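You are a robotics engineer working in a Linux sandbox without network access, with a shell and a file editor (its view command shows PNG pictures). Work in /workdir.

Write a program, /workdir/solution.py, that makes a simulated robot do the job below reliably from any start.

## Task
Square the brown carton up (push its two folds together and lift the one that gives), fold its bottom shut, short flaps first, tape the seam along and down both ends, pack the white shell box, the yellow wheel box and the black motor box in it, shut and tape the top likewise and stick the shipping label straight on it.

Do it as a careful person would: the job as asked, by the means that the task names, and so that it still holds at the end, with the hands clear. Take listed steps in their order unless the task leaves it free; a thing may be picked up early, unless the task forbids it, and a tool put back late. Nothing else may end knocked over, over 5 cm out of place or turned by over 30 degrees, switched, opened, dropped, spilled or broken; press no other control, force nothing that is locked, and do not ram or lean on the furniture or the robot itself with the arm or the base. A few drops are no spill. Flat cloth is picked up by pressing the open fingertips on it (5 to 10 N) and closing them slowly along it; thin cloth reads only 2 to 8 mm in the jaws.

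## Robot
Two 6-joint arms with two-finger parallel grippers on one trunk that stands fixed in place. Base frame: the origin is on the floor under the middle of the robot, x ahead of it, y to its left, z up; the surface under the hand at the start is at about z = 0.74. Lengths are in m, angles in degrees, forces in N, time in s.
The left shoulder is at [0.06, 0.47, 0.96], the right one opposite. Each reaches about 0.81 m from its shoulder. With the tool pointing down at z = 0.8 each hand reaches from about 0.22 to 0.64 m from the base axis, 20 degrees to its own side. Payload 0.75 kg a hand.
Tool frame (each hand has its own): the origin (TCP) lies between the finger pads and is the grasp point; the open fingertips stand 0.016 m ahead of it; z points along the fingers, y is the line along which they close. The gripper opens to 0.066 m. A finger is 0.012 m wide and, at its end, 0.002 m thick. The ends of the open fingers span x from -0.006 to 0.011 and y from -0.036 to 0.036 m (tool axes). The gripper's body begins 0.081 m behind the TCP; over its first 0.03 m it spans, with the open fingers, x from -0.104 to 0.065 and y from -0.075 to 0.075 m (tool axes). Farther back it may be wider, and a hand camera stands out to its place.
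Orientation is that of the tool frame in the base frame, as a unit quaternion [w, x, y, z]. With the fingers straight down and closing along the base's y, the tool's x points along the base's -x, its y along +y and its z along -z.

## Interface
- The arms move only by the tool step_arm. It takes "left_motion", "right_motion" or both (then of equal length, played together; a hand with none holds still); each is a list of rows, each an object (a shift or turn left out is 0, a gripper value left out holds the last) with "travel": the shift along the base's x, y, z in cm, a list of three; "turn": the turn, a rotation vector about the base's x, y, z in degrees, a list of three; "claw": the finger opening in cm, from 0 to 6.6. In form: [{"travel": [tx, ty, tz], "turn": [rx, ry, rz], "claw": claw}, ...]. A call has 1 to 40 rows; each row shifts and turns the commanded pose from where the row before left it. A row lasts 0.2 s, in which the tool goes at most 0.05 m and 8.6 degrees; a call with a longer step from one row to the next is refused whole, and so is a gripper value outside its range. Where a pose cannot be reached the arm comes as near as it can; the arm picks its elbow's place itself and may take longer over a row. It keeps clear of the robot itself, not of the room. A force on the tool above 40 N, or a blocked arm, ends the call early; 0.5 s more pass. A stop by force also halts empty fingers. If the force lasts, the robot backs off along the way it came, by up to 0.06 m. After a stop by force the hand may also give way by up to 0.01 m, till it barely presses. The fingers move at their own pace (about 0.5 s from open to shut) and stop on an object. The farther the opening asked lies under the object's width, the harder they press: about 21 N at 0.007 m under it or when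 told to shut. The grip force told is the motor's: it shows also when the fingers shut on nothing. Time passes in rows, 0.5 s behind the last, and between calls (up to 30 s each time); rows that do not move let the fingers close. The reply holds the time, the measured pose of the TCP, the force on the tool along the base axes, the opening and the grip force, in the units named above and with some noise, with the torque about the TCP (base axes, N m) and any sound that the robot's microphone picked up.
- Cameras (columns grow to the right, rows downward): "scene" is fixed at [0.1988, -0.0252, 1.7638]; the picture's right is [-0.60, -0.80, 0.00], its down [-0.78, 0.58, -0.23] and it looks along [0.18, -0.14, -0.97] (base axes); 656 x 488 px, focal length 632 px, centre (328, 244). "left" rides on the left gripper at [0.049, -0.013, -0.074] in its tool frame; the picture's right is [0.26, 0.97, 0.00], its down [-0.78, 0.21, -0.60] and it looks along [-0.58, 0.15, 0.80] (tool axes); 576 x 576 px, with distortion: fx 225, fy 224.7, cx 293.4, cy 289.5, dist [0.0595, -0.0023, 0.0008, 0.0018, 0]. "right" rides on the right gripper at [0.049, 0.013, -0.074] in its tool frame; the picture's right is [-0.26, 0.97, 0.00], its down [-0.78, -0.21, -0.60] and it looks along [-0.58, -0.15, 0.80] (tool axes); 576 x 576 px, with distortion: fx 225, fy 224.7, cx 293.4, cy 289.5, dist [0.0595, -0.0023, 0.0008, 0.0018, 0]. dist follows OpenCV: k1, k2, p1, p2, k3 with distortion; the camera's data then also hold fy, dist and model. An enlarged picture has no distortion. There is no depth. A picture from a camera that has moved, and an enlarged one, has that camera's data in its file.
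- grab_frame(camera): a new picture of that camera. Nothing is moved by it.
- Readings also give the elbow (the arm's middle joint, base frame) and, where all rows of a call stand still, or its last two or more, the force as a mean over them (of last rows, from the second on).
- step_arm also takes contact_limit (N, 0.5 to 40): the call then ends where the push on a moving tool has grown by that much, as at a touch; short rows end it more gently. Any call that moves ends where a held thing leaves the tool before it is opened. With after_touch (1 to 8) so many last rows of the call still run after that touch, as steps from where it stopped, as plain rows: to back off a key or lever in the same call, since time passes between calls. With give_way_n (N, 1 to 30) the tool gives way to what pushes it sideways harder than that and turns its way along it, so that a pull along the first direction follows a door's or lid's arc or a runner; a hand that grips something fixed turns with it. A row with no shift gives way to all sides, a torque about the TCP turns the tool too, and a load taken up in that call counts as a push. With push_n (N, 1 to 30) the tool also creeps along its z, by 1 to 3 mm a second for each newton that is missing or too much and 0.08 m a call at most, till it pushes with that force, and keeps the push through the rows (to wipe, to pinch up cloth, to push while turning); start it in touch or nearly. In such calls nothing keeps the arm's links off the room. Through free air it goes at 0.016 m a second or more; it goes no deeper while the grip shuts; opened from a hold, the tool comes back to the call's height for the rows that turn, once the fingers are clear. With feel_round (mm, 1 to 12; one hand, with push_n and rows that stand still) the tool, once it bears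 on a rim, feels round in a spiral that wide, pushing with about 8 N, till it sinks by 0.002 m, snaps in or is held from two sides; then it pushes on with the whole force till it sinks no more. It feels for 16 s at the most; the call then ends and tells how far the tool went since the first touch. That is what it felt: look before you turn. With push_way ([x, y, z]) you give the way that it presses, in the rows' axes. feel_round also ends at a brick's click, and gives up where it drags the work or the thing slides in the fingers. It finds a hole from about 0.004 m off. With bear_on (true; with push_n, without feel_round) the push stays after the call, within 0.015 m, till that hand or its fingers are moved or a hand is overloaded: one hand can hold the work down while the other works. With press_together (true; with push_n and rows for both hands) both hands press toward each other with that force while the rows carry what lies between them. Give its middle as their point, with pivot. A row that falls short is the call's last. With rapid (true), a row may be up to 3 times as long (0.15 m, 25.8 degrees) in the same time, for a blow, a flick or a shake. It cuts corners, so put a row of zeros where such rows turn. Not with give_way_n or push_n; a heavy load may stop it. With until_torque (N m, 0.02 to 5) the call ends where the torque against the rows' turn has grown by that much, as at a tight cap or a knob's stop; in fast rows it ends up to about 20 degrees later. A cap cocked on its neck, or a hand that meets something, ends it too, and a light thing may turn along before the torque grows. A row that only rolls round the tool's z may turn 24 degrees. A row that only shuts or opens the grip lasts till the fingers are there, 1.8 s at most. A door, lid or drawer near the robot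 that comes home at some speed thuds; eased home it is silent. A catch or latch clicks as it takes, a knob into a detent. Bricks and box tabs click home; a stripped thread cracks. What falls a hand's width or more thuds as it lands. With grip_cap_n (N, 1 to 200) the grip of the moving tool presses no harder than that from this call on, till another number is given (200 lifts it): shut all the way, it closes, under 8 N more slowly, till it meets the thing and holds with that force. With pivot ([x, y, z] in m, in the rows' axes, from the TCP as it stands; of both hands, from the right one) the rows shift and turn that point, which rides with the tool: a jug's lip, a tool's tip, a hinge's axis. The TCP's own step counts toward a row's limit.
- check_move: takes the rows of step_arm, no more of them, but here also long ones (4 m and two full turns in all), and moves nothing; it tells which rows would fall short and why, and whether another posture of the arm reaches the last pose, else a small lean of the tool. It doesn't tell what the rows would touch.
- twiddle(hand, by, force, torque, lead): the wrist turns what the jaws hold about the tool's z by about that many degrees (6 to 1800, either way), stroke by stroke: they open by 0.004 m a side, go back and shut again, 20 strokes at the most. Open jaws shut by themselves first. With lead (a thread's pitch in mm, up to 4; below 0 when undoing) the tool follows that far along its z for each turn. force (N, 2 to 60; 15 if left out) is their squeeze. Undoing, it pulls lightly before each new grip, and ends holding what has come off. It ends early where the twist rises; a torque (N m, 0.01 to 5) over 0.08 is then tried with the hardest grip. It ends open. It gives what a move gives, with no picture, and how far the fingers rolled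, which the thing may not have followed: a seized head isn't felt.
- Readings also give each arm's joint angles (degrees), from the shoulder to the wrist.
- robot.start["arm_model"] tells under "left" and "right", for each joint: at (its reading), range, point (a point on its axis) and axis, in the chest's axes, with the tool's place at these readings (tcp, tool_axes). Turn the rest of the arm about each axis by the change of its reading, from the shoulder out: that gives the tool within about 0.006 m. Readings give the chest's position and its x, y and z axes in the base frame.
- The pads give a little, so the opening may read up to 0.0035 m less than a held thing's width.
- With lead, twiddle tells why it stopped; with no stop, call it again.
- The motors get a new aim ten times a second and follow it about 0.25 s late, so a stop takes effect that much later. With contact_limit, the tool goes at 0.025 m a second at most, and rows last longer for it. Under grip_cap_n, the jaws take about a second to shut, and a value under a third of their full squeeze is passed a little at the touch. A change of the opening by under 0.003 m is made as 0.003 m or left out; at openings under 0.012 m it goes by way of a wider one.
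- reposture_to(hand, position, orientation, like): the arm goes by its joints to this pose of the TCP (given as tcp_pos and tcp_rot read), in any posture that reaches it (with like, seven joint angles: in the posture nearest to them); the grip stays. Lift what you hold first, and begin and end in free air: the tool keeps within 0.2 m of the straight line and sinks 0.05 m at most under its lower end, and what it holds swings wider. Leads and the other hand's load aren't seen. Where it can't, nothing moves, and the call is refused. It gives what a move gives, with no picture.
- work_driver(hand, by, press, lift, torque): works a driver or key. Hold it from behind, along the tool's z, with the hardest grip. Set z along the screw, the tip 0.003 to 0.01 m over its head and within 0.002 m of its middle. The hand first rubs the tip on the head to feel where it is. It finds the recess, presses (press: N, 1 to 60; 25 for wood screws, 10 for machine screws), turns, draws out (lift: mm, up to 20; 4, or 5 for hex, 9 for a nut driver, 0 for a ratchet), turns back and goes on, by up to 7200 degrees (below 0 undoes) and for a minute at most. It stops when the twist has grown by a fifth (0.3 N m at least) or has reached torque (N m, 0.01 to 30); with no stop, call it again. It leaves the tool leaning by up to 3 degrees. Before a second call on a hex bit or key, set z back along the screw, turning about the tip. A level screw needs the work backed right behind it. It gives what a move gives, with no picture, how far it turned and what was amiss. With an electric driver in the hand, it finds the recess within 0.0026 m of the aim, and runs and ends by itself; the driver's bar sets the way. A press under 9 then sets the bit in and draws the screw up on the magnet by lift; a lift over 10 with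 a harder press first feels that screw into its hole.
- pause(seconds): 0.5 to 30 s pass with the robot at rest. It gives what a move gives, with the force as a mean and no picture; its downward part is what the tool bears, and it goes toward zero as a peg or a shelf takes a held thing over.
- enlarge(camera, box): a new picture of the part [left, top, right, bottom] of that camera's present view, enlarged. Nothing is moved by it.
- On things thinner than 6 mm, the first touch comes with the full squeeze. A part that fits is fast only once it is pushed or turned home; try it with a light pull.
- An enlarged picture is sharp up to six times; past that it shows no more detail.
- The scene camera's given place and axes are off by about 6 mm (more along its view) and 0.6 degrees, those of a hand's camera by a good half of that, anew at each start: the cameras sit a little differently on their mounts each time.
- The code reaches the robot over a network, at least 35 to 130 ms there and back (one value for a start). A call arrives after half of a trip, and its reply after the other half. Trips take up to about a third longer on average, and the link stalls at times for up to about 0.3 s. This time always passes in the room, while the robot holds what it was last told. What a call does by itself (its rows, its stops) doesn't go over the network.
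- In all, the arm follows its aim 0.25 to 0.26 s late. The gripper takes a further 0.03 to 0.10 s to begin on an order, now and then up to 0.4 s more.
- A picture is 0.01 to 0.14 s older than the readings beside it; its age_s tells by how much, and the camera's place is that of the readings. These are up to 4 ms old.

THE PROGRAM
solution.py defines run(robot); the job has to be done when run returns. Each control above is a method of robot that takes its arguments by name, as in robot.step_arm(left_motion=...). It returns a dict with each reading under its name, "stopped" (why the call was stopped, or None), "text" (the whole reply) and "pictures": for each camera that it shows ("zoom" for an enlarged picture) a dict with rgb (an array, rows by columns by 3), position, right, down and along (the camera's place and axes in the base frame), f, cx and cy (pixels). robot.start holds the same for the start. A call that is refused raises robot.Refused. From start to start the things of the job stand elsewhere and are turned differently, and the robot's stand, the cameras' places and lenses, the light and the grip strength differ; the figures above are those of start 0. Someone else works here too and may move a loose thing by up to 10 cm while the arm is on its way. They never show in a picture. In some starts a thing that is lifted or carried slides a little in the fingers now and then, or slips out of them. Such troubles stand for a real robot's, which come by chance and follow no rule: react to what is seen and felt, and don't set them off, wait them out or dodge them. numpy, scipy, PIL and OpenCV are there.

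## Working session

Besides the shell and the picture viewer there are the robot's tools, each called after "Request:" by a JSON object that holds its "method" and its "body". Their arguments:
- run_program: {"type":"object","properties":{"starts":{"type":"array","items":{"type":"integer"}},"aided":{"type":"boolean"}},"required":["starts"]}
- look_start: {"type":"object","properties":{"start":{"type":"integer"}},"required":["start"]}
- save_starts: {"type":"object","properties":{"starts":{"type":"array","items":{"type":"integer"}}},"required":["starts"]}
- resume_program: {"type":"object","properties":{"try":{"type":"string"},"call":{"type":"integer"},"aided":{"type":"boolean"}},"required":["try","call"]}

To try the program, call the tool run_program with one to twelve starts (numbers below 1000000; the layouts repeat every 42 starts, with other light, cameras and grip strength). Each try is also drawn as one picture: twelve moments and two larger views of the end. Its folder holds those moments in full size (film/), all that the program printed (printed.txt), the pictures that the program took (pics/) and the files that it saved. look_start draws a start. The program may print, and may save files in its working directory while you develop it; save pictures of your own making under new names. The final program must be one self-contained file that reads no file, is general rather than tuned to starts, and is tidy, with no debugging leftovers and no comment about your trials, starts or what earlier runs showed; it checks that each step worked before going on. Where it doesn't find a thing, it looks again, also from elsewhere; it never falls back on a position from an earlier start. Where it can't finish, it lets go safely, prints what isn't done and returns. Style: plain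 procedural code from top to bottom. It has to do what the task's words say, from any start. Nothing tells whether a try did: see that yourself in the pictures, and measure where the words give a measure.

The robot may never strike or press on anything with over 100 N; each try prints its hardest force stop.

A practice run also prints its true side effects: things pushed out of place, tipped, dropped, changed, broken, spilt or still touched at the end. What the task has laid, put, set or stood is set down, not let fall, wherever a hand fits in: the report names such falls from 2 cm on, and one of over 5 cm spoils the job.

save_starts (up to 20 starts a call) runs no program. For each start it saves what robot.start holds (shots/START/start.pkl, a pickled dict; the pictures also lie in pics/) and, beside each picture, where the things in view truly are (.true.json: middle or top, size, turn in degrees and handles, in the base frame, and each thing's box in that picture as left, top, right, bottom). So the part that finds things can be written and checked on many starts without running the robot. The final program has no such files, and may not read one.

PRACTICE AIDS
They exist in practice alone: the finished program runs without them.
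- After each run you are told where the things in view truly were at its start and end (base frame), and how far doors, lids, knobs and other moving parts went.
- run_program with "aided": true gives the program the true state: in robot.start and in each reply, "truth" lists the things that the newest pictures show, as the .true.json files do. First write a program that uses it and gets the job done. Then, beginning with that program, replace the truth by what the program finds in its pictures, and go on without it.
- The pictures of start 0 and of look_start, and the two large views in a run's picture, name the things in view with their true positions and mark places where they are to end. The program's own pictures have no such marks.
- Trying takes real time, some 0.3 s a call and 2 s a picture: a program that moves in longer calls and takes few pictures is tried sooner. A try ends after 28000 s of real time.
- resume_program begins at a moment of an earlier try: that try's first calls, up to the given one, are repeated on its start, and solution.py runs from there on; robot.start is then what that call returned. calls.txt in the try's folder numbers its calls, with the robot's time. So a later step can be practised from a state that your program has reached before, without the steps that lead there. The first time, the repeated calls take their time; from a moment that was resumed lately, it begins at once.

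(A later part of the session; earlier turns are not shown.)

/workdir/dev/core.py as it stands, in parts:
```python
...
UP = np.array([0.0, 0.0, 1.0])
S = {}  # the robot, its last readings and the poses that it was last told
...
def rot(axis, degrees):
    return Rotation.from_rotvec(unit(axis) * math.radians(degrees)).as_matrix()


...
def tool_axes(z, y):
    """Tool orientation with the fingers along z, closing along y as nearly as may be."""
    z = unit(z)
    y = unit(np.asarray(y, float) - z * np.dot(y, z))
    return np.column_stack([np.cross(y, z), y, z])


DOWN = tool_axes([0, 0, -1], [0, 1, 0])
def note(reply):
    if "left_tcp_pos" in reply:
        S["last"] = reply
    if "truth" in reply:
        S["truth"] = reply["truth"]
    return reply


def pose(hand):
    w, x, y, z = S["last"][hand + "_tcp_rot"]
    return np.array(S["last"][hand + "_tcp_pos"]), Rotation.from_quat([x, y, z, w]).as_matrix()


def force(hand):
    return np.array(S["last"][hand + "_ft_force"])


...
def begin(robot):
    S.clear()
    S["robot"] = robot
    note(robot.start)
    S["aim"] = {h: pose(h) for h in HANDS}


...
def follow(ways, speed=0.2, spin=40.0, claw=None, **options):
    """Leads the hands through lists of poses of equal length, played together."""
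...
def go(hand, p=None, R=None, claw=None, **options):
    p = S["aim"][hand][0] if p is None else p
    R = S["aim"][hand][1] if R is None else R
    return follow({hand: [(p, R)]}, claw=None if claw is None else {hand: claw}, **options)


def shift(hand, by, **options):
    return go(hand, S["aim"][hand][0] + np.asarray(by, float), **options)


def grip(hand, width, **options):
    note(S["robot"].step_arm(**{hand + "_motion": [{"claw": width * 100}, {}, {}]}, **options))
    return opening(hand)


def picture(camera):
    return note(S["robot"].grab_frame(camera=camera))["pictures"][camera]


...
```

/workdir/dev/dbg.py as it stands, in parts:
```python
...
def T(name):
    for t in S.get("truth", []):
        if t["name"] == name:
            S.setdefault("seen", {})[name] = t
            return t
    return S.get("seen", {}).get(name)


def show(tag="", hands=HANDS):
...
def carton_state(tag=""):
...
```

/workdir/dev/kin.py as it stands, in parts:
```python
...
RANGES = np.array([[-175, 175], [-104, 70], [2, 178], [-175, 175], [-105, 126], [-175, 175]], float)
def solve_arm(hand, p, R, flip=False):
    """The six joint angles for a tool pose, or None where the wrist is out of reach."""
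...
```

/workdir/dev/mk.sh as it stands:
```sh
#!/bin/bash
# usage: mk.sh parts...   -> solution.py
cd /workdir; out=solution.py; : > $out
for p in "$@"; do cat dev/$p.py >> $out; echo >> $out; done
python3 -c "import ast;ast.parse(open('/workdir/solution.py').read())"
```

Request:
{"method": "resume_program", "body": {"try": "runs/014_start31", "call": 25, "aided": true}}

```text
start 31: the program ran to its end; ended at 72 s after 9 calls; force stops 0; side effects: parcel is still touched; parcel right is still touched; parcel back is still touched; parcel left is still touched; picture: runs/016_start31/film.png
truly, at the start (base frame, m): brown carton middle [0.342, -0.055, 0.742], turned -103.0 degrees; white shell box middle [0.509, 0.133, 0.774], turned -6.0 degrees; brown carton inside top [0.299, -0.045, 0.818], turned -103.0 degrees; yellow wheel box middle [0.314, 0.252, 0.755], turned -10.0 degrees; black motor box middle [0.267, 0.345, 0.758], turned -62.0 degrees; shipping label middle [0.466, 0.273, 0.815], turned -83.0 degrees; brown carton left wall middle [0.35, -0.02, 0.748], turned to 2.0 degrees (shut 90.0, open 0.0); brown carton left top flap middle [0.433, -0.039, 0.748], turned to 0.0 degrees (shut 90.0, open 0.0); brown carton front top flap middle [0.429, -0.074, 0.742], turned to 0.0 degrees (shut 90.0, open 0.0); brown carton left bottom flap middle [0.267, -0.002, 0.748], turned to 0.0 degrees (shut 90.0, open 0.0); brown carton front bottom flap middle [0.256, -0.035, 0.742], turned to 0.0 degrees (shut 90.0, open 0.0); brown carton back wall middle [0.31, -0.201, 0.751], turned to 178.0 degrees (shut 90.0, open 0.0); brown carton back top flap middle [0.396, -0.22, 0.751], turned to 0.0 degrees (shut 90.0, open 0.0); brown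 carton back bottom flap middle [0.223, -0.182, 0.751], turned to 0.0 degrees (shut 90.0, open 0.0); label feeder middle [0.504, 0.278, 0.777], turned -83.0 degrees; red tape gun middle [0.389, -0.399, 0.769], turned 7.0 degrees
truly, at the end (base frame, m): brown carton middle [0.408, -0.053, 0.742], turned -104.0 degrees; white shell box middle [0.565, 0.133, 0.774], turned -10.0 degrees; brown carton inside top [0.365, -0.042, 0.818], turned -104.0 degrees; yellow wheel box middle [0.314, 0.252, 0.755], turned -10.0 degrees; black motor box middle [0.267, 0.345, 0.758], turned -62.0 degrees; shipping label middle [0.466, 0.273, 0.815], turned -83.0 degrees; brown carton right wall middle [0.367, -0.22, 0.786], turned to 36.0 degrees (shut 90.0, open 0.0); brown carton left wall middle [0.421, -0.004, 0.789], turned to 36.0 degrees (shut 90.0, open 0.0); brown carton back wall middle [0.379, -0.171, 0.834], turned to 144.0 degrees (shut 90.0, open 0.0); brown carton right bottom flap middle [0.285, -0.2, 0.785], turned to -1.1 degrees (shut 90.0, open 0.0); brown carton back bottom flap middle [0.293, -0.15, 0.833], turned to 1.0 degrees (shut 90.0, open 0.0); brown carton left top flap middle [0.503, -0.025, 0.789], turned to 0.0 degrees (shut 90.0, open 0.0); brown carton right top flap middle [0.449, -0.24, 0.786], turned to -0.0 degrees (shut 90.0, open 0.0); brown carton left bottom flap middle [0.338, 0.016, 0.789], turned to 0.0 degrees (shut 90.0, open 0.0); brown carton back top flap middle [0.465, -0.192, 0.834], turned to 0.0 degrees (shut 90.0, open 0.0); brown carton front top flap middle [0.495, -0.075, 0.742], turned to 0.3 degrees (shut 90.0, open 0.0)
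truly, parts that move: brown carton left wall turns from 90 (shut) to 0 (open) degrees: 2 at the start, 2 to 36 on the way, 36 at the end; brown carton left top flap turns from 90 (shut) to 0 (open) degrees: 0 at the start, 0 to 0 on the way, 0 at the end; brown carton front top flap turns from 90 (shut) to 0 (open) degrees: 0 at the start, 0 to 0.3 on the way, 0.3 at the end; brown carton left bottom flap turns from 90 (shut) to 0 (open) degrees: 0 at the start, 0 to 0 on the way, 0 at the end; brown carton front bottom flap turns from 90 (shut) to 0 (open) degrees: 0 at the start, 0 to 0.2 on the way, 0.2 at the end; brown carton back wall turns from 90 (shut) to 0 (open) degrees: 178 at the start, 144 to 178 on the way, 144 at the end; brown carton back top flap turns from 90 (shut) to 0 (open) degrees: 0 at the start, 0 to 0 on the way, 0 at the end; brown carton back bottom flap turns from 90 (shut) to 0 (open) degrees: 0 at the start, 0 to 1.5 on the way, 1 at the end
               t=20.6 | l p=[0.432 0.064 0.751] e=[0 0 0] r=[0. 0. 0.] F=[-1.6 25.5  9.2] o=0.0000 | r p=[ 0.346 -0.265  0.83 ] e=[0 0 0] r=[0. 0. 0.] F=[ -8.  -31.3   0. ] o=0.0661 
     c=[0.407, -0.05, 0.76] yaw=-104.0 tilt=10 bW=177.8 bb=1.1 bt=0.0 fb=0.2 ft=0.0 lW=2.2 lb=0.0 lt=0.0
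wait           t=29.2 | l p=[0.436 0.066 0.75 ] e=[3 2 0] r=[-0.  -0.2  0.3] F=[-0.4 25.6  9.1] o=0.0000 | r p=[ 0.348 -0.262  0.833] e=[2 3 3] r=[ 0.3 -0.4  0.4] F=[ -5.2 -29.4   1. ] o=0.0661 
     c=[0.41, -0.047, 0.761] yaw=-104.0 tilt=10 bW=177.8 bb=1.1 bt=0.0 fb=0.2 ft=0.0 lW=2.2 lb=0.0 lt=0.0
wait           t=37.8 | l p=[0.433 0.062 0.75 ] e=[ 1 -1  0] r=[-0.  -0.1  0. ] F=[ 1.3 16.   0.4] o=0.0000 | r p=[ 0.349 -0.248  0.842] e=[ 3 17 12] r=[ 1.9 -1.6  0.8] F=[ -4.1 -14.4   5.5] o=0.0661 
     c=[0.408, -0.052, 0.742] yaw=-104.0 tilt=0 bW=146.2 bb=1.0 bt=0.0 fb=0.2 ft=0.3 lW=33.8 lb=0.0 lt=0.0
wait           t=46.3 | l p=[0.433 0.062 0.749] e=[ 0 -2 -2] r=[-0.  -0.1 -0.1] F=[ 2.8 18.7  3.5] o=0.0000 | r p=[ 0.35  -0.248  0.843] e=[ 4 17 14] r=[ 2.1 -1.9  0.9] F=[ -3.3 -15.1   6.6] o=0.0659 
     c=[0.408, -0.052, 0.742] yaw=-104.0 tilt=0 bW=145.5 bb=1.0 bt=0.0 fb=0.2 ft=0.3 lW=34.5 lb=0.0 lt=0.0
wait           t=54.9 | l p=[0.433 0.062 0.749] e=[ 1 -2 -2] r=[-0.  -0.3 -0. ] F=[ 2.7 19.2  4.2] o=0.0000 | r p=[ 0.351 -0.247  0.845] e=[ 5 18 15] r=[ 2.2 -2.2  1. ] F=[ -3.9 -15.    7.2] o=0.0659 
     c=[0.408, -0.053, 0.742] yaw=-104.0 tilt=0 bW=144.9 bb=1.0 bt=0.0 fb=0.2 ft=0.3 lW=35.1 lb=0.0 lt=0.0
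wait           t=63.4 | l p=[0.433 0.062 0.749] e=[ 1 -2 -2] r=[-0.  -0.3 -0. ] F=[ 4.2 17.2  2.9] o=0.0000 | r p=[ 0.351 -0.247  0.846] e=[ 5 18 16] r=[ 2.2 -2.3  0.9] F=[ -3.8 -13.8   6.4] o=0.0659 
     c=[0.408, -0.053, 0.742] yaw=-104.0 tilt=0 bW=144.4 bb=1.0 bt=0.0 fb=0.2 ft=0.3 lW=35.6 lb=0.0 lt=0.0
wait           t=72.0 | l p=[0.433 0.062 0.749] e=[ 1 -2 -2] r=[-0.  -0.3 -0. ] F=[ 3.3 17.5  4.4] o=0.0000 | r p=[ 0.352 -0.246  0.846] e=[ 6 19 17] r=[ 2.3 -2.4  0.9] F=[ -2.9 -14.    7.2] o=0.0659 
     c=[0.408, -0.053, 0.742] yaw=-104.0 tilt=0 bW=144.0 bb=1.0 bt=0.0 fb=0.2 ft=0.3 lW=36.0 lb=0.0 lt=0.0
```

View /workdir/start0/pics/000_scene.png

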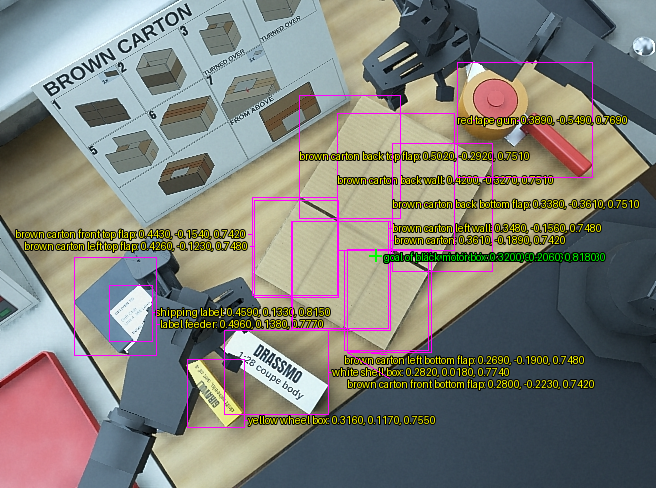

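View /workdir/runs/016_start31/film.png

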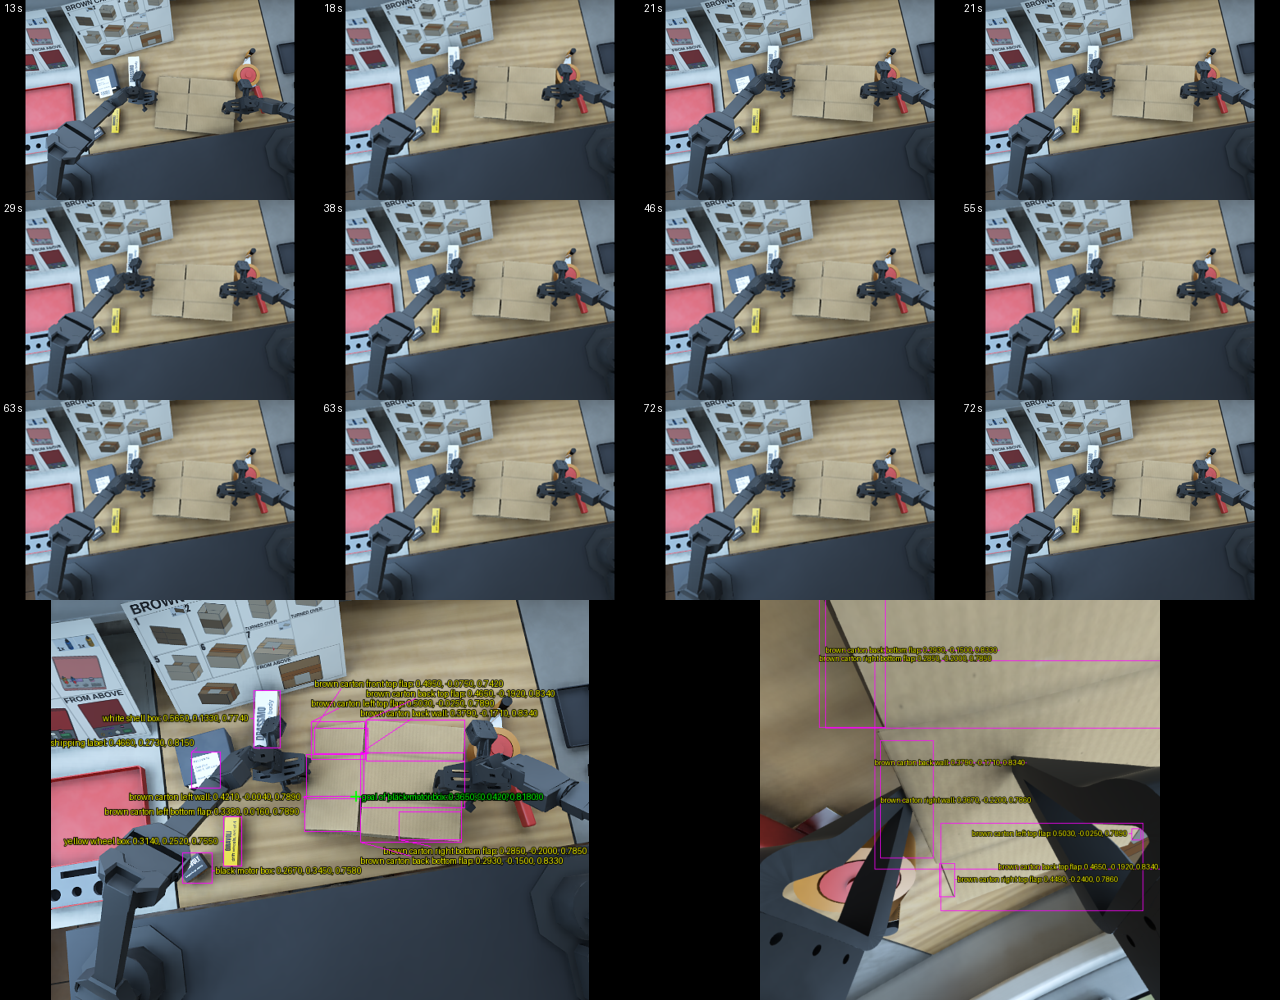

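```bash
cd /workdir && ls runs/016_start31 runs/016_start31/pics runs/016_start31/film; cat runs/014_start31/printed.txt | cut -c1-230 | tail -45; ls runs/014_start31
```

```text
runs/016_start31:
calls.txt
film
film.png
pics
printed.txt
solution.py

runs/016_start31/film:
00_13s.png
01_18s.png
02_21s.png
03_21s.png
04_29s.png
05_38s.png
06_46s.png
07_55s.png
08_63s.png
09_63s.png
10_72s.png
11_72s.png

runs/016_start31/pics:
032_scene.json
032_scene.png
045_zoom.json
045_zoom.png
046_zoom.json
046_zoom.png
away           t=15.9 | l p=[0.422 0.054 0.751] e=[ 0  5 -5] r=[0.4 0.3 0.4] F=[-7.9 17.1  4.8] o=0.0000 | r p=[ 0.337 -0.283  0.8  ] e=[2 5 9] r=[ 1.  -1.4 -0.1] F=[ -8.  -13.8   2.3] o=0.0659 
     c=[0.397, -0.06, 0.751] yaw=-104.0 tilt=5 bW=177 bb=1 bt=0 fb=0 ft=0 lW=2 lb=0 lt=0
lift           t=16.6 | r p=[ 0.339 -0.283  0.802] e=[3 1 3] r=[ 0.6 -0.6 -0.3] F=[ -5.4 -13.3  -1.3] o=0.0659 
     c=[0.398, -0.06, 0.752] yaw=-103.0 tilt=5 bW=177 bb=1 bt=0 fb=0 ft=0 lW=2 lb=0 lt=0
lift           t=17.4 | r p=[ 0.339 -0.281  0.805] e=[ 2 -2 -2] r=[-0.1  0.3 -0.3] F=[ -4.6 -15.   -3.8] o=0.0661 
     c=[0.398, -0.06, 0.753] yaw=-104.0 tilt=6 bW=177 bb=1 bt=0 fb=0 ft=0 lW=2 lb=0 lt=0
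lift           t=18.3 | r p=[ 0.34  -0.278  0.811] e=[ 1 -5 -4] r=[-0.4  0.4 -0.3] F=[ -5.5 -18.2  -3.3] o=0.0661 
     c=[0.4, -0.058, 0.754] yaw=-104.0 tilt=7 bW=177 bb=1 bt=0 fb=0 ft=0 lW=2 lb=0 lt=0
lift           t=19.0 | r p=[ 0.341 -0.275  0.818] e=[ 1 -9 -5] r=[-0.7  0.7 -0.5] F=[ -5.7 -22.1  -1.6] o=0.0661 
     c=[0.402, -0.056, 0.756] yaw=-104.0 tilt=8 bW=177 bb=1 bt=0 fb=0 ft=0 lW=2 lb=0 lt=0
lift           t=19.8 | r p=[ 0.343 -0.27   0.824] e=[  1 -13  -7] r=[-1.3  0.9 -0.6] F=[ -6.7 -27.3  -1.6] o=0.0661 
     c=[0.404, -0.054, 0.758] yaw=-104.0 tilt=9 bW=177 bb=1 bt=0 fb=0 ft=0 lW=2 lb=0 lt=0
lift           t=20.6 | r p=[ 0.346 -0.265  0.829] e=[  1 -17 -10] r=[-1.8  1.2 -0.9] F=[ -8.5 -31.6   0.6] o=0.0661 
     c=[0.407, -0.05, 0.76] yaw=-104.0 tilt=10 bW=177 bb=1 bt=0 fb=0 ft=0 lW=2 lb=0 lt=0
lift           t=21.8 | r p=[ 0.353 -0.261  0.837] e=[0 0 0] r=[0. 0. 0.] F=[ 2.2 -0.6  0.3] o=0.0659 stopped in row 1 (right hand): the force on the tool passed its limit at 40 N (the readings are from after the stop); the comman
     c=[0.412, -0.046, 0.763] yaw=-103.0 tilt=11 bW=177 bb=1 bt=0 fb=0 ft=0 lW=2 lb=0 lt=0
lift           t=22.5 | r p=[ 0.354 -0.256  0.841] e=[-2 -8 -4] r=[-0.8  0.4 -0.5] F=[ -6.3 -10.6   0.5] o=0.0659 
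     c=[0.413, -0.043, 0.764] yaw=-104.0 tilt=12 bW=177 bb=1 bt=0 fb=0 ft=0 lW=2 lb=0 lt=0
lift           t=23.3 | r p=[ 0.357 -0.25   0.85 ] e=[ -2 -14  -3] r=[-1.2  0.6 -0.9] F=[ -8.3 -20.2   3. ] o=0.0661 
     c=[0.417, -0.038, 0.767] yaw=-104.0 tilt=13 bW=177 bb=1 bt=0 fb=0 ft=0 lW=2 lb=0 lt=0
lift           t=24.1 | r p=[ 0.362 -0.244  0.856] e=[  0 -22  -5] r=[-2.1  0.8 -1.2] F=[-10.5 -28.9   5.6] o=0.0661 
     c=[0.421, -0.034, 0.769] yaw=-103.0 tilt=14 bW=177 bb=1 bt=0 fb=0 ft=0 lW=2 lb=0 lt=0
lift           t=24.8 | r p=[ 0.37  -0.235  0.862] e=[  3 -30  -7] r=[-3.   0.8 -1.4] F=[-11.6 -36.2   8.5] o=0.0661 
     c=[0.427, -0.028, 0.771] yaw=-103.0 tilt=15 bW=177 bb=1 bt=0 fb=0 ft=0 lW=2 lb=0 lt=0
lift           t=25.7 | r p=[ 0.371 -0.235  0.86 ] e=[0 0 0] r=[0. 0. 0.] F=[ 3.6  1.2 -0.6] o=0.0659 stopped in row 1 (right hand): the force on the tool passed its limit at 40 N (the readings are from after the stop); the comman
     c=[0.429, -0.026, 0.77] yaw=-103.0 tilt=15 bW=177 bb=1 bt=0 fb=0 ft=0 lW=2 lb=0 lt=0
calls.txt
film
film.png
pics
printed.txt
solution.py
```

```bash
cd /workdir && tail -3 runs/016_start31/calls.txt && cat > dev/x.py <<'EOF'
def run(robot):
    begin(robot)
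    picture("scene"); show(); carton_state()
    c=T("brown carton"); a=rot(UP,c["yaw"])[:,0]; b=np.cross(UP,a)
    th0=T("brown carton left wall")["now"]
    p0,R0=pose("right"); pl,Rl=pose("left")
    print("a",a,"R0",R0[:,2],R0[:,1],"Rl",Rl[:,2])
    def fold(th): return 0.146*(a*math.cos(math.radians(th))+UP*math.sin(math.radians(th)))
    def back_off(th):
        p=S["aim"]["right"][0]
        shift("right",a*0.035+UP*0.03,speed=0.05); 
        note(robot.pause(seconds=1)); show("released",["right"]); carton_state()
        note(robot.pause(seconds=5)); carton_state()
    S["aim"]["right"]=(p0+[-0.006,0.0,-0.0]-np.array([0,0.019,0.017])*0,R0)
    S["aim"]["right"]=(p0-np.array([0.006,0.019,0.017]),R0)
    for th in (45,55,65,75,85,95):
        go("right",p0+fold(th)-fold(th0)-a*0.004-UP*0.004,speed=0.05); show(str(th)); carton_state()
    picture("scene"); picture("right")
    back_off(95)
    picture("scene")
EOF
dev/mk.sh core kin dbg x
```

```text
32 72.0 s pause
33 72.1 s enlarge
34 72.1 s enlarge
```

Request:
{"method": "resume_program", "body": {"try": "runs/016_start31", "call": 32, "aided": true}}

```text
start 31: the program ran to its end; ended at 88 s after 13 calls; force stops 0; side effects: none; picture: runs/017_start31/film.png
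truly, at the start (base frame, m): brown carton middle [0.342, -0.055, 0.742], turned -103.0 degrees; white shell box middle [0.509, 0.133, 0.774], turned -6.0 degrees; brown carton inside top [0.299, -0.045, 0.818], turned -103.0 degrees; yellow wheel box middle [0.314, 0.252, 0.755], turned -10.0 degrees; black motor box middle [0.267, 0.345, 0.758], turned -62.0 degrees; shipping label middle [0.466, 0.273, 0.815], turned -83.0 degrees; brown carton left wall middle [0.35, -0.02, 0.748], turned to 2.0 degrees (shut 90.0, open 0.0); brown carton left top flap middle [0.433, -0.039, 0.748], turned to 0.0 degrees (shut 90.0, open 0.0); brown carton front top flap middle [0.429, -0.074, 0.742], turned to 0.0 degrees (shut 90.0, open 0.0); brown carton left bottom flap middle [0.267, -0.002, 0.748], turned to 0.0 degrees (shut 90.0, open 0.0); brown carton front bottom flap middle [0.256, -0.035, 0.742], turned to 0.0 degrees (shut 90.0, open 0.0); brown carton back wall middle [0.31, -0.201, 0.751], turned to 178.0 degrees (shut 90.0, open 0.0); brown carton back top flap middle [0.396, -0.22, 0.751], turned to 0.0 degrees (shut 90.0, open 0.0); brown carton back bottom flap middle [0.223, -0.182, 0.751], turned to 0.0 degrees (shut 90.0, open 0.0); label feeder middle [0.504, 0.278, 0.777], turned -83.0 degrees; red tape gun middle [0.389, -0.399, 0.769], turned 7.0 degrees
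truly, at the end (base frame, m): brown carton middle [0.399, -0.119, 0.742], turned -101.0 degrees; white shell box middle [0.565, 0.133, 0.774], turned -10.0 degrees; brown carton inside top [0.355, -0.11, 0.818], turned -101.0 degrees; yellow wheel box middle [0.314, 0.252, 0.755], turned -10.0 degrees; black motor box middle [0.267, 0.345, 0.758], turned -62.0 degrees; shipping label middle [0.466, 0.273, 0.815], turned -83.0 degrees; brown carton back wall middle [0.384, -0.194, 0.874], turned to 120.8 degrees (shut 90.0, open 0.0); brown carton left wall middle [0.413, -0.047, 0.809], turned to 59.2 degrees (shut 90.0, open 0.0); brown carton back bottom flap middle [0.296, -0.177, 0.874], turned to 1.0 degrees (shut 90.0, open 0.0); brown carton left bottom flap middle [0.33, -0.03, 0.809], turned to -0.0 degrees (shut 90.0, open 0.0); brown carton back top flap middle [0.471, -0.212, 0.874], turned to 0.0 degrees (shut 90.0, open 0.0); brown carton left top flap middle [0.496, -0.064, 0.809], turned to 0.0 degrees (shut 90.0, open 0.0); brown carton front bottom flap middle [0.312, -0.101, 0.742], turned to 0.2 degrees (shut 90.0, open 0.0); brown carton front top flap middle [0.486, -0.136, 0.742], turned to 0.2 degrees (shut 90.0, open 0.0); brown carton right bottom flap middle [0.286, -0.25, 0.807], turned to -1.0 degrees (shut 90.0, open 0.0); label feeder middle [0.504, 0.278, 0.777], turned -83.0 degrees
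truly, parts that move: brown carton left wall turns from 90 (shut) to 0 (open) degrees: 2 at the start, 2 to 108.5 on the way, 59.2 at the end; brown carton left top flap turns from 90 (shut) to 0 (open) degrees: 0 at the start, 0 to 0 on the way, 0 at the end; brown carton front top flap turns from 90 (shut) to 0 (open) degrees: 0 at the start, 0 to 0.3 on the way, 0.2 at the end; brown carton left bottom flap turns from 90 (shut) to 0 (open) degrees: 0 at the start, 0 to 0 on the way, -0 at the end; brown carton front bottom flap turns from 90 (shut) to 0 (open) degrees: 0 at the start, 0 to 0.2 on the way, 0.2 at the end; brown carton back wall turns from 90 (shut) to 0 (open) degrees: 178 at the start, 71.5 to 178 on the way, 120.8 at the end; brown carton back top flap turns from 90 (shut) to 0 (open) degrees: 0 at the start, 0 to 0 on the way, 0 at the end; brown carton back bottom flap turns from 90 (shut) to 0 (open) degrees: 0 at the start, 0 to 1.1 on the way, 1 at the end
0.] F=[ -2.9 -14.    6.9] o=0.0659 
     c=[0.408, -0.053, 0.742] yaw=-104.0 tilt=0 bW=144.0 bb=1.0 bt=0.0 fb=0.2 ft=0.3 lW=36.0 lb=0.0 lt=0.0 rb=-1.1
a [-0.242 -0.97   0.   ] R0 [ 0.064  0.312 -0.948] [0.221 0.922 0.319] Rl [-0.108 -0.546 -0.83 ]
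45             t=73.7 | l p=[0.433 0.062 0.749] e=[0 0 0] r=[0. 0. 0.] F=[ 1.7 19.3  5.8] o=0.0000 | r p=[ 0.366 -0.203  0.888] e=[10 25 28] r=[ 1.3 -1.6  0.1] F=[ -6.8 -11.5   9.5] o=0.0659 
     c=[0.411, -0.054, 0.742] yaw=-103.0 tilt=0 bW=120.1 bb=1.0 bt=0.0 fb=0.2 ft=0.3 lW=60.0 lb=0.0 lt=0.0 rb=-1.1
55             t=74.8 | l p=[0.423 0.052 0.749] e=[-10 -10   0] r=[-0.2  0.2 -1.3] F=[ 0.4  7.4 -2.4] o=0.0000 | r p=[ 0.369 -0.182  0.903] e=[ 9 28 27] r=[ 1.4 -1.8  0.9] F=[-5.2 -8.4  6.6] o=0.0661 
     c=[0.404, -0.066, 0.743] yaw=-102.0 tilt=0 bW=105.0 bb=1.0 bt=0.0 fb=0.2 ft=0.3 lW=75.0 lb=0.0 lt=0.0 rb=-1.1
65             t=76.0 | l p=[0.418 0.047 0.75 ] e=[-15 -15   1] r=[-0.5  0.8 -1. ] F=[-1.1  5.7 -1.3] o=0.0000 | r p=[ 0.374 -0.163  0.909] e=[ 8 25 20] r=[ 0.9 -1.   0.2] F=[-6.  -9.8  3.1] o=0.0659 
     c=[0.402, -0.072, 0.743] yaw=-101.0 tilt=1 bW=93.7 bb=1.0 bt=0.0 fb=0.2 ft=0.3 lW=86.3 lb=0.0 lt=0.0 rb=-1.1
75             t=77.2 | l p=[0.425 0.052 0.75 ] e=[ -9 -10   1] r=[-0.5  1.1  0.3] F=[ 1.4 10.5 -0.6] o=0.0000 | r p=[ 0.381 -0.146  0.914] e=[ 9 19 16] r=[-0.2 -0.4 -0.2] F=[ -7.2 -14.3   0.3] o=0.0659 
     c=[0.401, -0.11, 0.752] yaw=-101.0 tilt=1 bW=71.5 bb=1.0 bt=0.0 fb=0.2 ft=0.3 lW=108.5 lb=0.0 lt=0.0 rb=-1.1
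85             t=78.3 | l p=[0.414 0.042 0.75 ] e=[-19 -20   1] r=[-0.9  1.  -1.5] F=[-1.5  2.   0. ] o=0.0000 | r p=[ 0.386 -0.114  0.923] e=[ 8 27 21] r=[ 1.  -1.1  0.4] F=[-5.1 -4.9  0.2] o=0.0659 
     c=[0.397, -0.124, 0.742] yaw=-101.0 tilt=0 bW=74.7 bb=1.0 bt=0.0 fb=0.2 ft=0.2 lW=105.3 lb=-0.0 lt=0.0 rb=-1.0
95             t=79.5 | l p=[0.414 0.042 0.751] e=[-19 -20   2] r=[-0.9  1.  -1.5] F=[-2.3  2.9 -0.1] o=0.0000 | r p=[ 0.393 -0.089  0.922] e=[ 9 27 20] r=[ 1.  -1.   0.4] F=[-5.1 -6.   0. ] o=0.0659 
     c=[0.399, -0.119, 0.742] yaw=-101.0 tilt=0 bW=73.8 bb=1.0 bt=0.0 fb=0.2 ft=0.2 lW=106.2 lb=-0.0 lt=0.0 rb=-1.0
released       t=82.8 | r p=[ 0.385 -0.118  0.941] e=[ 9 32  9] r=[-0.  -0.1  0.3] F=[ 4.2  5.7 -1.7] o=0.0659 
     c=[0.399, -0.119, 0.742] yaw=-101.0 tilt=0 bW=120.8 bb=1.0 bt=0.0 fb=0.2 lW=59.2 lb=-0.0 lt=0.0 rW=59.2 rb=-1.0 rt=-0.0
     c=[0.399, -0.119, 0.742] yaw=-101.0 tilt=0 bW=120.8 bb=1.0 bt=0.0 fb=0.2 lW=59.2 lb=-0.0 lt=0.0 rW=59.2 rb=-1.0 rt=-0.0
```

```bash
cd /workdir
tail -3 runs/017_start31/calls.txt && cat > dev/x.py <<'EOF'
def frame():
    c=T("brown carton"); a=rot(UP,c["yaw"])[:,0]; return np.array(c["centre"]),a,np.cross(UP,a)
def wall():
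    return T("brown carton left wall")["now"]
def square_to(top,hold):
    c,a,b=frame(); th0=wall()
    def d(th): return a*math.cos(math.radians(th))+UP*math.sin(math.radians(th))
    J=c+0.108*a
    RL=tool_axes(a*math.sin(math.radians(45))-UP*math.cos(math.radians(45)),-a)
    L=c-0.111*a; L[2]=0.752
    follow({"left":[(L-0.04*a+0.05*UP,RL),(L-0.016*a,RL)]},claw={"left":0.0})
    z=-d(60); RR=tool_axes(z,-a)
    def at(th,depth): return J+0.15*d(th)+z*(0.014+depth)
    follow({"right":[(at(th0,-0.06),RR),(at(th0,0.0),RR)]},claw={"right":0.066}); 
    follow({"right":[(at(th,0.006),RR) for th in np.linspace(th0,88,4)]},speed=0.06); show("88"); print("wall",wall())
    shift("left",-0.06*a+0.16*UP)
    follow({"right":[(at(th,0.008),RR) for th in np.linspace(88,top,6)]},speed=0.06); show("top",["right"]); w=wall()
    note(S["robot"].pause(seconds=hold)); w2=wall(); f=force("right")
    follow({"right":[(at(th,-0.01),RR) for th in np.linspace(top,top-50,4)]+[(at(top-50,-0.08),RR)]},speed=0.08)
    note(S["robot"].pause(seconds=1))
    print("RESULT top",top,"hold",hold,"reached",w,w2,f,"rest",wall()); picture("scene")
def run(robot):
    begin(robot)
    picture("scene"); carton_state()
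    shift("right",[0,-0.05,0.05])
    square_to(105,25)
    square_to(125,0.5)
    square_to(140,0.5)
    carton_state()
EOF
dev/mk.sh core kin dbg x
```

```text
43 82.8 s pause
44 88.3 s pause
45 88.4 s grab_frame
```

Request:
{"method": "resume_program", "body": {"try": "runs/017_start31", "call": 45, "aided": true}}

```text
start 31: the program ran to its end; ended at 165 s after 29 calls; force stops 3, the hardest at 55 N; side effects: none; picture: runs/018_start31/film.png
truly, at the start (base frame, m): brown carton middle [0.342, -0.055, 0.742], turned -103.0 degrees; white shell box middle [0.509, 0.133, 0.774], turned -6.0 degrees; brown carton inside top [0.299, -0.045, 0.818], turned -103.0 degrees; yellow wheel box middle [0.314, 0.252, 0.755], turned -10.0 degrees; black motor box middle [0.267, 0.345, 0.758], turned -62.0 degrees; shipping label middle [0.466, 0.273, 0.815], turned -83.0 degrees; brown carton left wall middle [0.35, -0.02, 0.748], turned to 2.0 degrees (shut 90.0, open 0.0); brown carton left top flap middle [0.433, -0.039, 0.748], turned to 0.0 degrees (shut 90.0, open 0.0); brown carton front top flap middle [0.429, -0.074, 0.742], turned to 0.0 degrees (shut 90.0, open 0.0); brown carton left bottom flap middle [0.267, -0.002, 0.748], turned to 0.0 degrees (shut 90.0, open 0.0); brown carton front bottom flap middle [0.256, -0.035, 0.742], turned to 0.0 degrees (shut 90.0, open 0.0); brown carton back wall middle [0.31, -0.201, 0.751], turned to 178.0 degrees (shut 90.0, open 0.0); brown carton back top flap middle [0.396, -0.22, 0.751], turned to 0.0 degrees (shut 90.0, open 0.0); brown carton back bottom flap middle [0.223, -0.182, 0.751], turned to 0.0 degrees (shut 90.0, open 0.0); label feeder middle [0.504, 0.278, 0.777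], turned -83.0 degrees; red tape gun middle [0.389, -0.399, 0.769], turned 7.0 degrees
truly, at the end (base frame, m): brown carton middle [0.504, 0.169, 0.742], turned -113.0 degrees; white shell box middle [0.609, 0.326, 0.774], turned 20.0 degrees; brown carton inside top [0.463, 0.187, 0.818], turned -113.0 degrees; yellow wheel box middle [0.314, 0.252, 0.755], turned -10.0 degrees; black motor box middle [0.267, 0.345, 0.758], turned -62.0 degrees; shipping label middle [0.483, 0.371, 0.815], turned -70.0 degrees; brown carton left wall middle [0.529, 0.228, 0.803], turned to 50.8 degrees (shut 90.0, open 0.0); brown carton right wall middle [0.442, 0.023, 0.801], turned to 50.8 degrees (shut 90.0, open 0.0); brown carton left bottom flap middle [0.451, 0.262, 0.803], turned to -0.0 degrees (shut 90.0, open 0.0); brown carton back wall middle [0.467, 0.082, 0.862], turned to 129.2 degrees (shut 90.0, open 0.0); brown carton right top flap middle [0.52, -0.01, 0.8], turned to -0.0 degrees (shut 90.0, open 0.0); brown carton right bottom flap middle [0.364, 0.056, 0.8], turned to -1.0 degrees (shut 90.0, open 0.0); brown carton left top flap middle [0.608, 0.195, 0.803], turned to 0.3 degrees (shut 90.0, open 0.0); brown carton back top flap middle [0.549, 0.047, 0.862], turned to 0.1 degrees (shut 90.0, open 0.0); brown carton back bottom flap middle [0.386, 0.117, 0.861], turned to 0.9 degrees (shut 90.0, open 0.0); label feeder middle [0.518, 0.384, 0.777], turned -70.0 degrees
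truly, parts that move: brown carton left wall turns from 90 (shut) to 0 (open) degrees: 2 at the start, 2 to 108.5 on the way, 50.8 at the end; brown carton left top flap turns from 90 (shut) to 0 (open) degrees: 0 at the start, 0 to 0.3 on the way, 0.3 at the end; brown carton front top flap turns from 90 (shut) to 0 (open) degrees: 0 at the start, 0 to 0.3 on the way, 0.2 at the end; brown carton left bottom flap turns from 90 (shut) to 0 (open) degrees: 0 at the start, 0 to 0 on the way, -0 at the end; brown carton front bottom flap turns from 90 (shut) to 0 (open) degrees: 0 at the start, 0 to 1 on the way, 1 at the end; brown carton back wall turns from 90 (shut) to 0 (open) degrees: 178 at the start, 71.5 to 178 on the way, 129.2 at the end; brown carton back top flap turns from 90 (shut) to 0 (open) degrees: 0 at the start, 0 to 0.1 on the way, 0.1 at the end; brown carton back bottom flap turns from 90 (shut) to 0 (open) degrees: 0 at the start, 0 to 1 on the way, 0.9 at the end
     c=[0.399, -0.119, 0.742] yaw=-101.0 tilt=0 bW=120.8 bb=1.0 bt=0.0 fb=0.2 ft=0.2 lW=59.2 lb=-0.0 lt=0.0 rW=59.2 rb=-1.0
88             t=95.3 | l p=[0.434 0.013 0.754] e=[10  8  2] r=[ 0.2 -0.4  1.2] F=[-1.5 11.9  5.7] o=0.0000 | r p=[ 0.381 -0.231  0.895] e=[  1 -11  21] r=[ 1.6 -1.6 -1.9] F=[ -8.4 -20.   13.9] o=0.0664 
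wall 71.6
top            t=98.7 | r p=[ 0.384 -0.179  0.882] e=[-4 -3 14] r=[ 1.3 -1.1 -0.1] F=[-4.3 -4.4  1.7] o=0.0659 
RESULT top 105 hold 25 reached 59.4 59.2 [-1.4 -1.2  3.1] rest 57.9
88             t=135.7 | l p=[0.466 0.107 0.816] e=[-1  1  0] r=[ 0.2 -0.2 -0.5] F=[ 4.2 -3.6  0.3] o=0.0000 | r p=[ 0.394 -0.131  0.879] e=[-3 -4  4] r=[ 1.  -0.3 -0.1] F=[-5.4 -4.3  2.6] o=0.0659 
wall 51.4
top            t=140.1 | r p=[ 0.43  -0.034  0.9  ] e=[10  3 54] r=[ 5.6 -3.4 -1.8] F=[ -5.4 -10.9  28.3] o=0.0661 
RESULT top 125 hold 0.5 reached 87.6 87.8 [ -5.8 -11.7  28.1] rest 54.8
88             t=152.5 | l p=[0.497 0.204 0.815] e=[0 0 0] r=[ 0.2 -0.3 -0.4] F=[-0.4 -0.4  0.8] o=0.0000 | r p=[ 0.425 -0.042  0.884] e=[ 5 -8 10] r=[ 1.1 -0.4 -1. ] F=[ -8.8 -19.7  11.2] o=0.0664 
wall 60.3
top            t=158.0 | r p=[0.473 0.08  0.9  ] e=[0 0 0] r=[0. 0. 0.] F=[6.9 6.  4.9] o=0.0659 stopped in row 16 (right hand): the force on the tool passed its limit at 40 N (the readings are from after the stop); the commanded pose is now the measured one
RESULT top 140 hold 0.5 reached 92.7 92.6 [6.  6.5 5.8] rest 50.8
     c=[0.504, 0.169, 0.742] yaw=-113.0 tilt=0 bW=129.2 bb=0.9 bt=0.1 lW=50.8 lb=-0.0 lt=0.3 rW=50.8 rb=-1.0 rt=-0.0
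```

View /workdir/runs/018_start31/film.png

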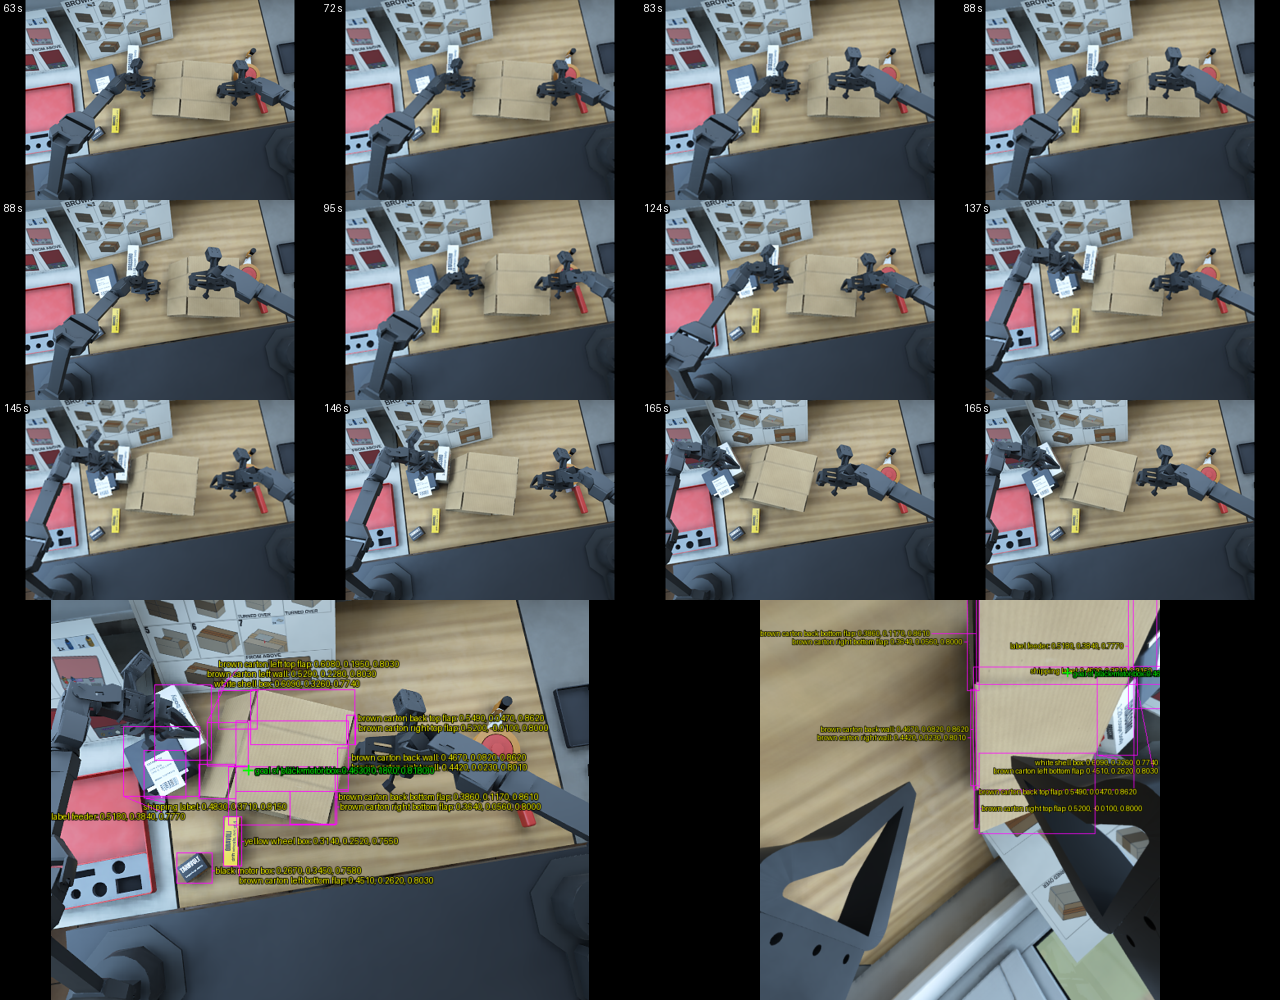

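```bash
cd /workdir && cat > dev/ik.py <<'EOF'
import sys; sys.path.insert(0,'/workdir/dev')
exec(open('/workdir/dev/core.py').read()); exec(open('/workdir/dev/kin.py').read())
np.set_printoptions(precision=3, suppress=True, linewidth=200)
def ok(q): return q is not None and bool(np.all(q>RANGES[:,0]) and np.all(q<RANGES[:,1]))
def J(hand,p,R,flip=False):
    q=solve_arm(hand,np.asarray(p,float),R,flip)
    return "none" if q is None else str(np.round(q).astype(int))+("" if ok(q) else " X")
def sd(x): return math.sin(math.radians(x))
def cd(x): return math.cos(math.radians(x))
EOF
cat > /tmp/t.py <<'EOF'
exec(open('/workdir/dev/ik.py').read())
a=rot(UP,-101)[:,0]; b=np.cross(UP,a)
for hand in ("right","left"):
  for s in (1,-1):
    print(hand,s)
    for t,p in ((90,[0.27,-0.15,1.0]),(60,[0.27,-0.15,0.9]),(30,[0.27,-0.15,0.874]),(60,[0.33,-0.15,0.97]),(90,[0.4,-0.15,1.04]),(100,[0.45,-0.15,0.98])):
        z=b*cd(t)-UP*sd(t); y=s*(b*sd(t)+UP*cd(t))
        print("  ",t,J(hand,p,tool_axes(z,y)))
EOF
python3 /tmp/t.py
```

```text
right 1
   90 [ 57   5  95   0  80 158]
   60 [  72   10  115  -36   57 -166]
   30 [  83   23  119  -68   69 -130]
   60 [ 63   8 103 -32  64 177] X
   90 [ 43  22  63   0  95 144]
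   100 [ 36  37  51   7  99 138]
right -1
   90 [ 57   5  95   0  80 -22]
   60 [ 72  10 115 -36  57  14]
   30 [ 83  23 119 -68  69  50]
   60 [ 63   8 103 -32  64  -3]
   90 [ 43  22  63   0  95 -36]
   100 [ 36  37  51   7  99 -42]
left 1
   90 none
   60 none
   30 [ 86  64  39 -62  71   4]
   60 none
   90 none
   100 none
left -1
   90 none
   60 none
   30 [  86   64   39  -62   71 -176] X
   60 none
   90 none
   100 none
```

```bash
cd /workdir && cat >> dev/dbg.py <<'EOF'


def sd(x): return math.sin(math.radians(x))
def cd(x): return math.cos(math.radians(x))
def P(name): return np.array(T("brown carton " + name)["centre"])
def A_(name):
    t = T("brown carton " + name)
    return t["now"] if t else None
EOF
cat > dev/x.py <<'EOF'
def run(robot):
    begin(robot)
    picture("scene"); carton_state()
    print({k:v for k,v in T("brown carton").items()}); print(T("brown carton back bottom flap"))
    c=T("brown carton"); a=rot(UP,c["yaw"])[:,0]; b=np.cross(UP,a)
    shift("left",[0,0.03,0.03]); go("left",[0.35,0.25,1.0],DOWN)
    def R(t): return tool_axes(b*cd(t)-UP*sd(t),-(b*sd(t)+UP*cd(t)))
    e=P("back bottom flap")-0.038*b-0.035*a
    shift("right",[0,0,0.05])
    follow({"right":[(e+[-0.03,0,0.12],R(90)),(e-0.04*b+0.05*UP,R(35)),(e-0.03*b+0.012*UP,R(25))]},claw={"right":0.05})
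    go("right",e+0.012*b,speed=0.08); show("at",["right"]); picture("right")
    grip("right",0.0); show("grip",["right"]); carton_state()
    top=np.array([0.40,e[1],1.05])
    for f,t in ((0.25,35),(0.5,50),(0.75,65),(1,75)):
        p=e+0.012*b+(top-e)*[f*f,f,f]
        go("right",p,R(t),speed=0.12); show("up",["right"]); carton_state()
    picture("scene"); picture("right"); picture("left")
    print(P("front top flap"),P("back top flap"),P("back bottom flap"))
EOF
dev/mk.sh core kin dbg x
```

```text
(no output)
```

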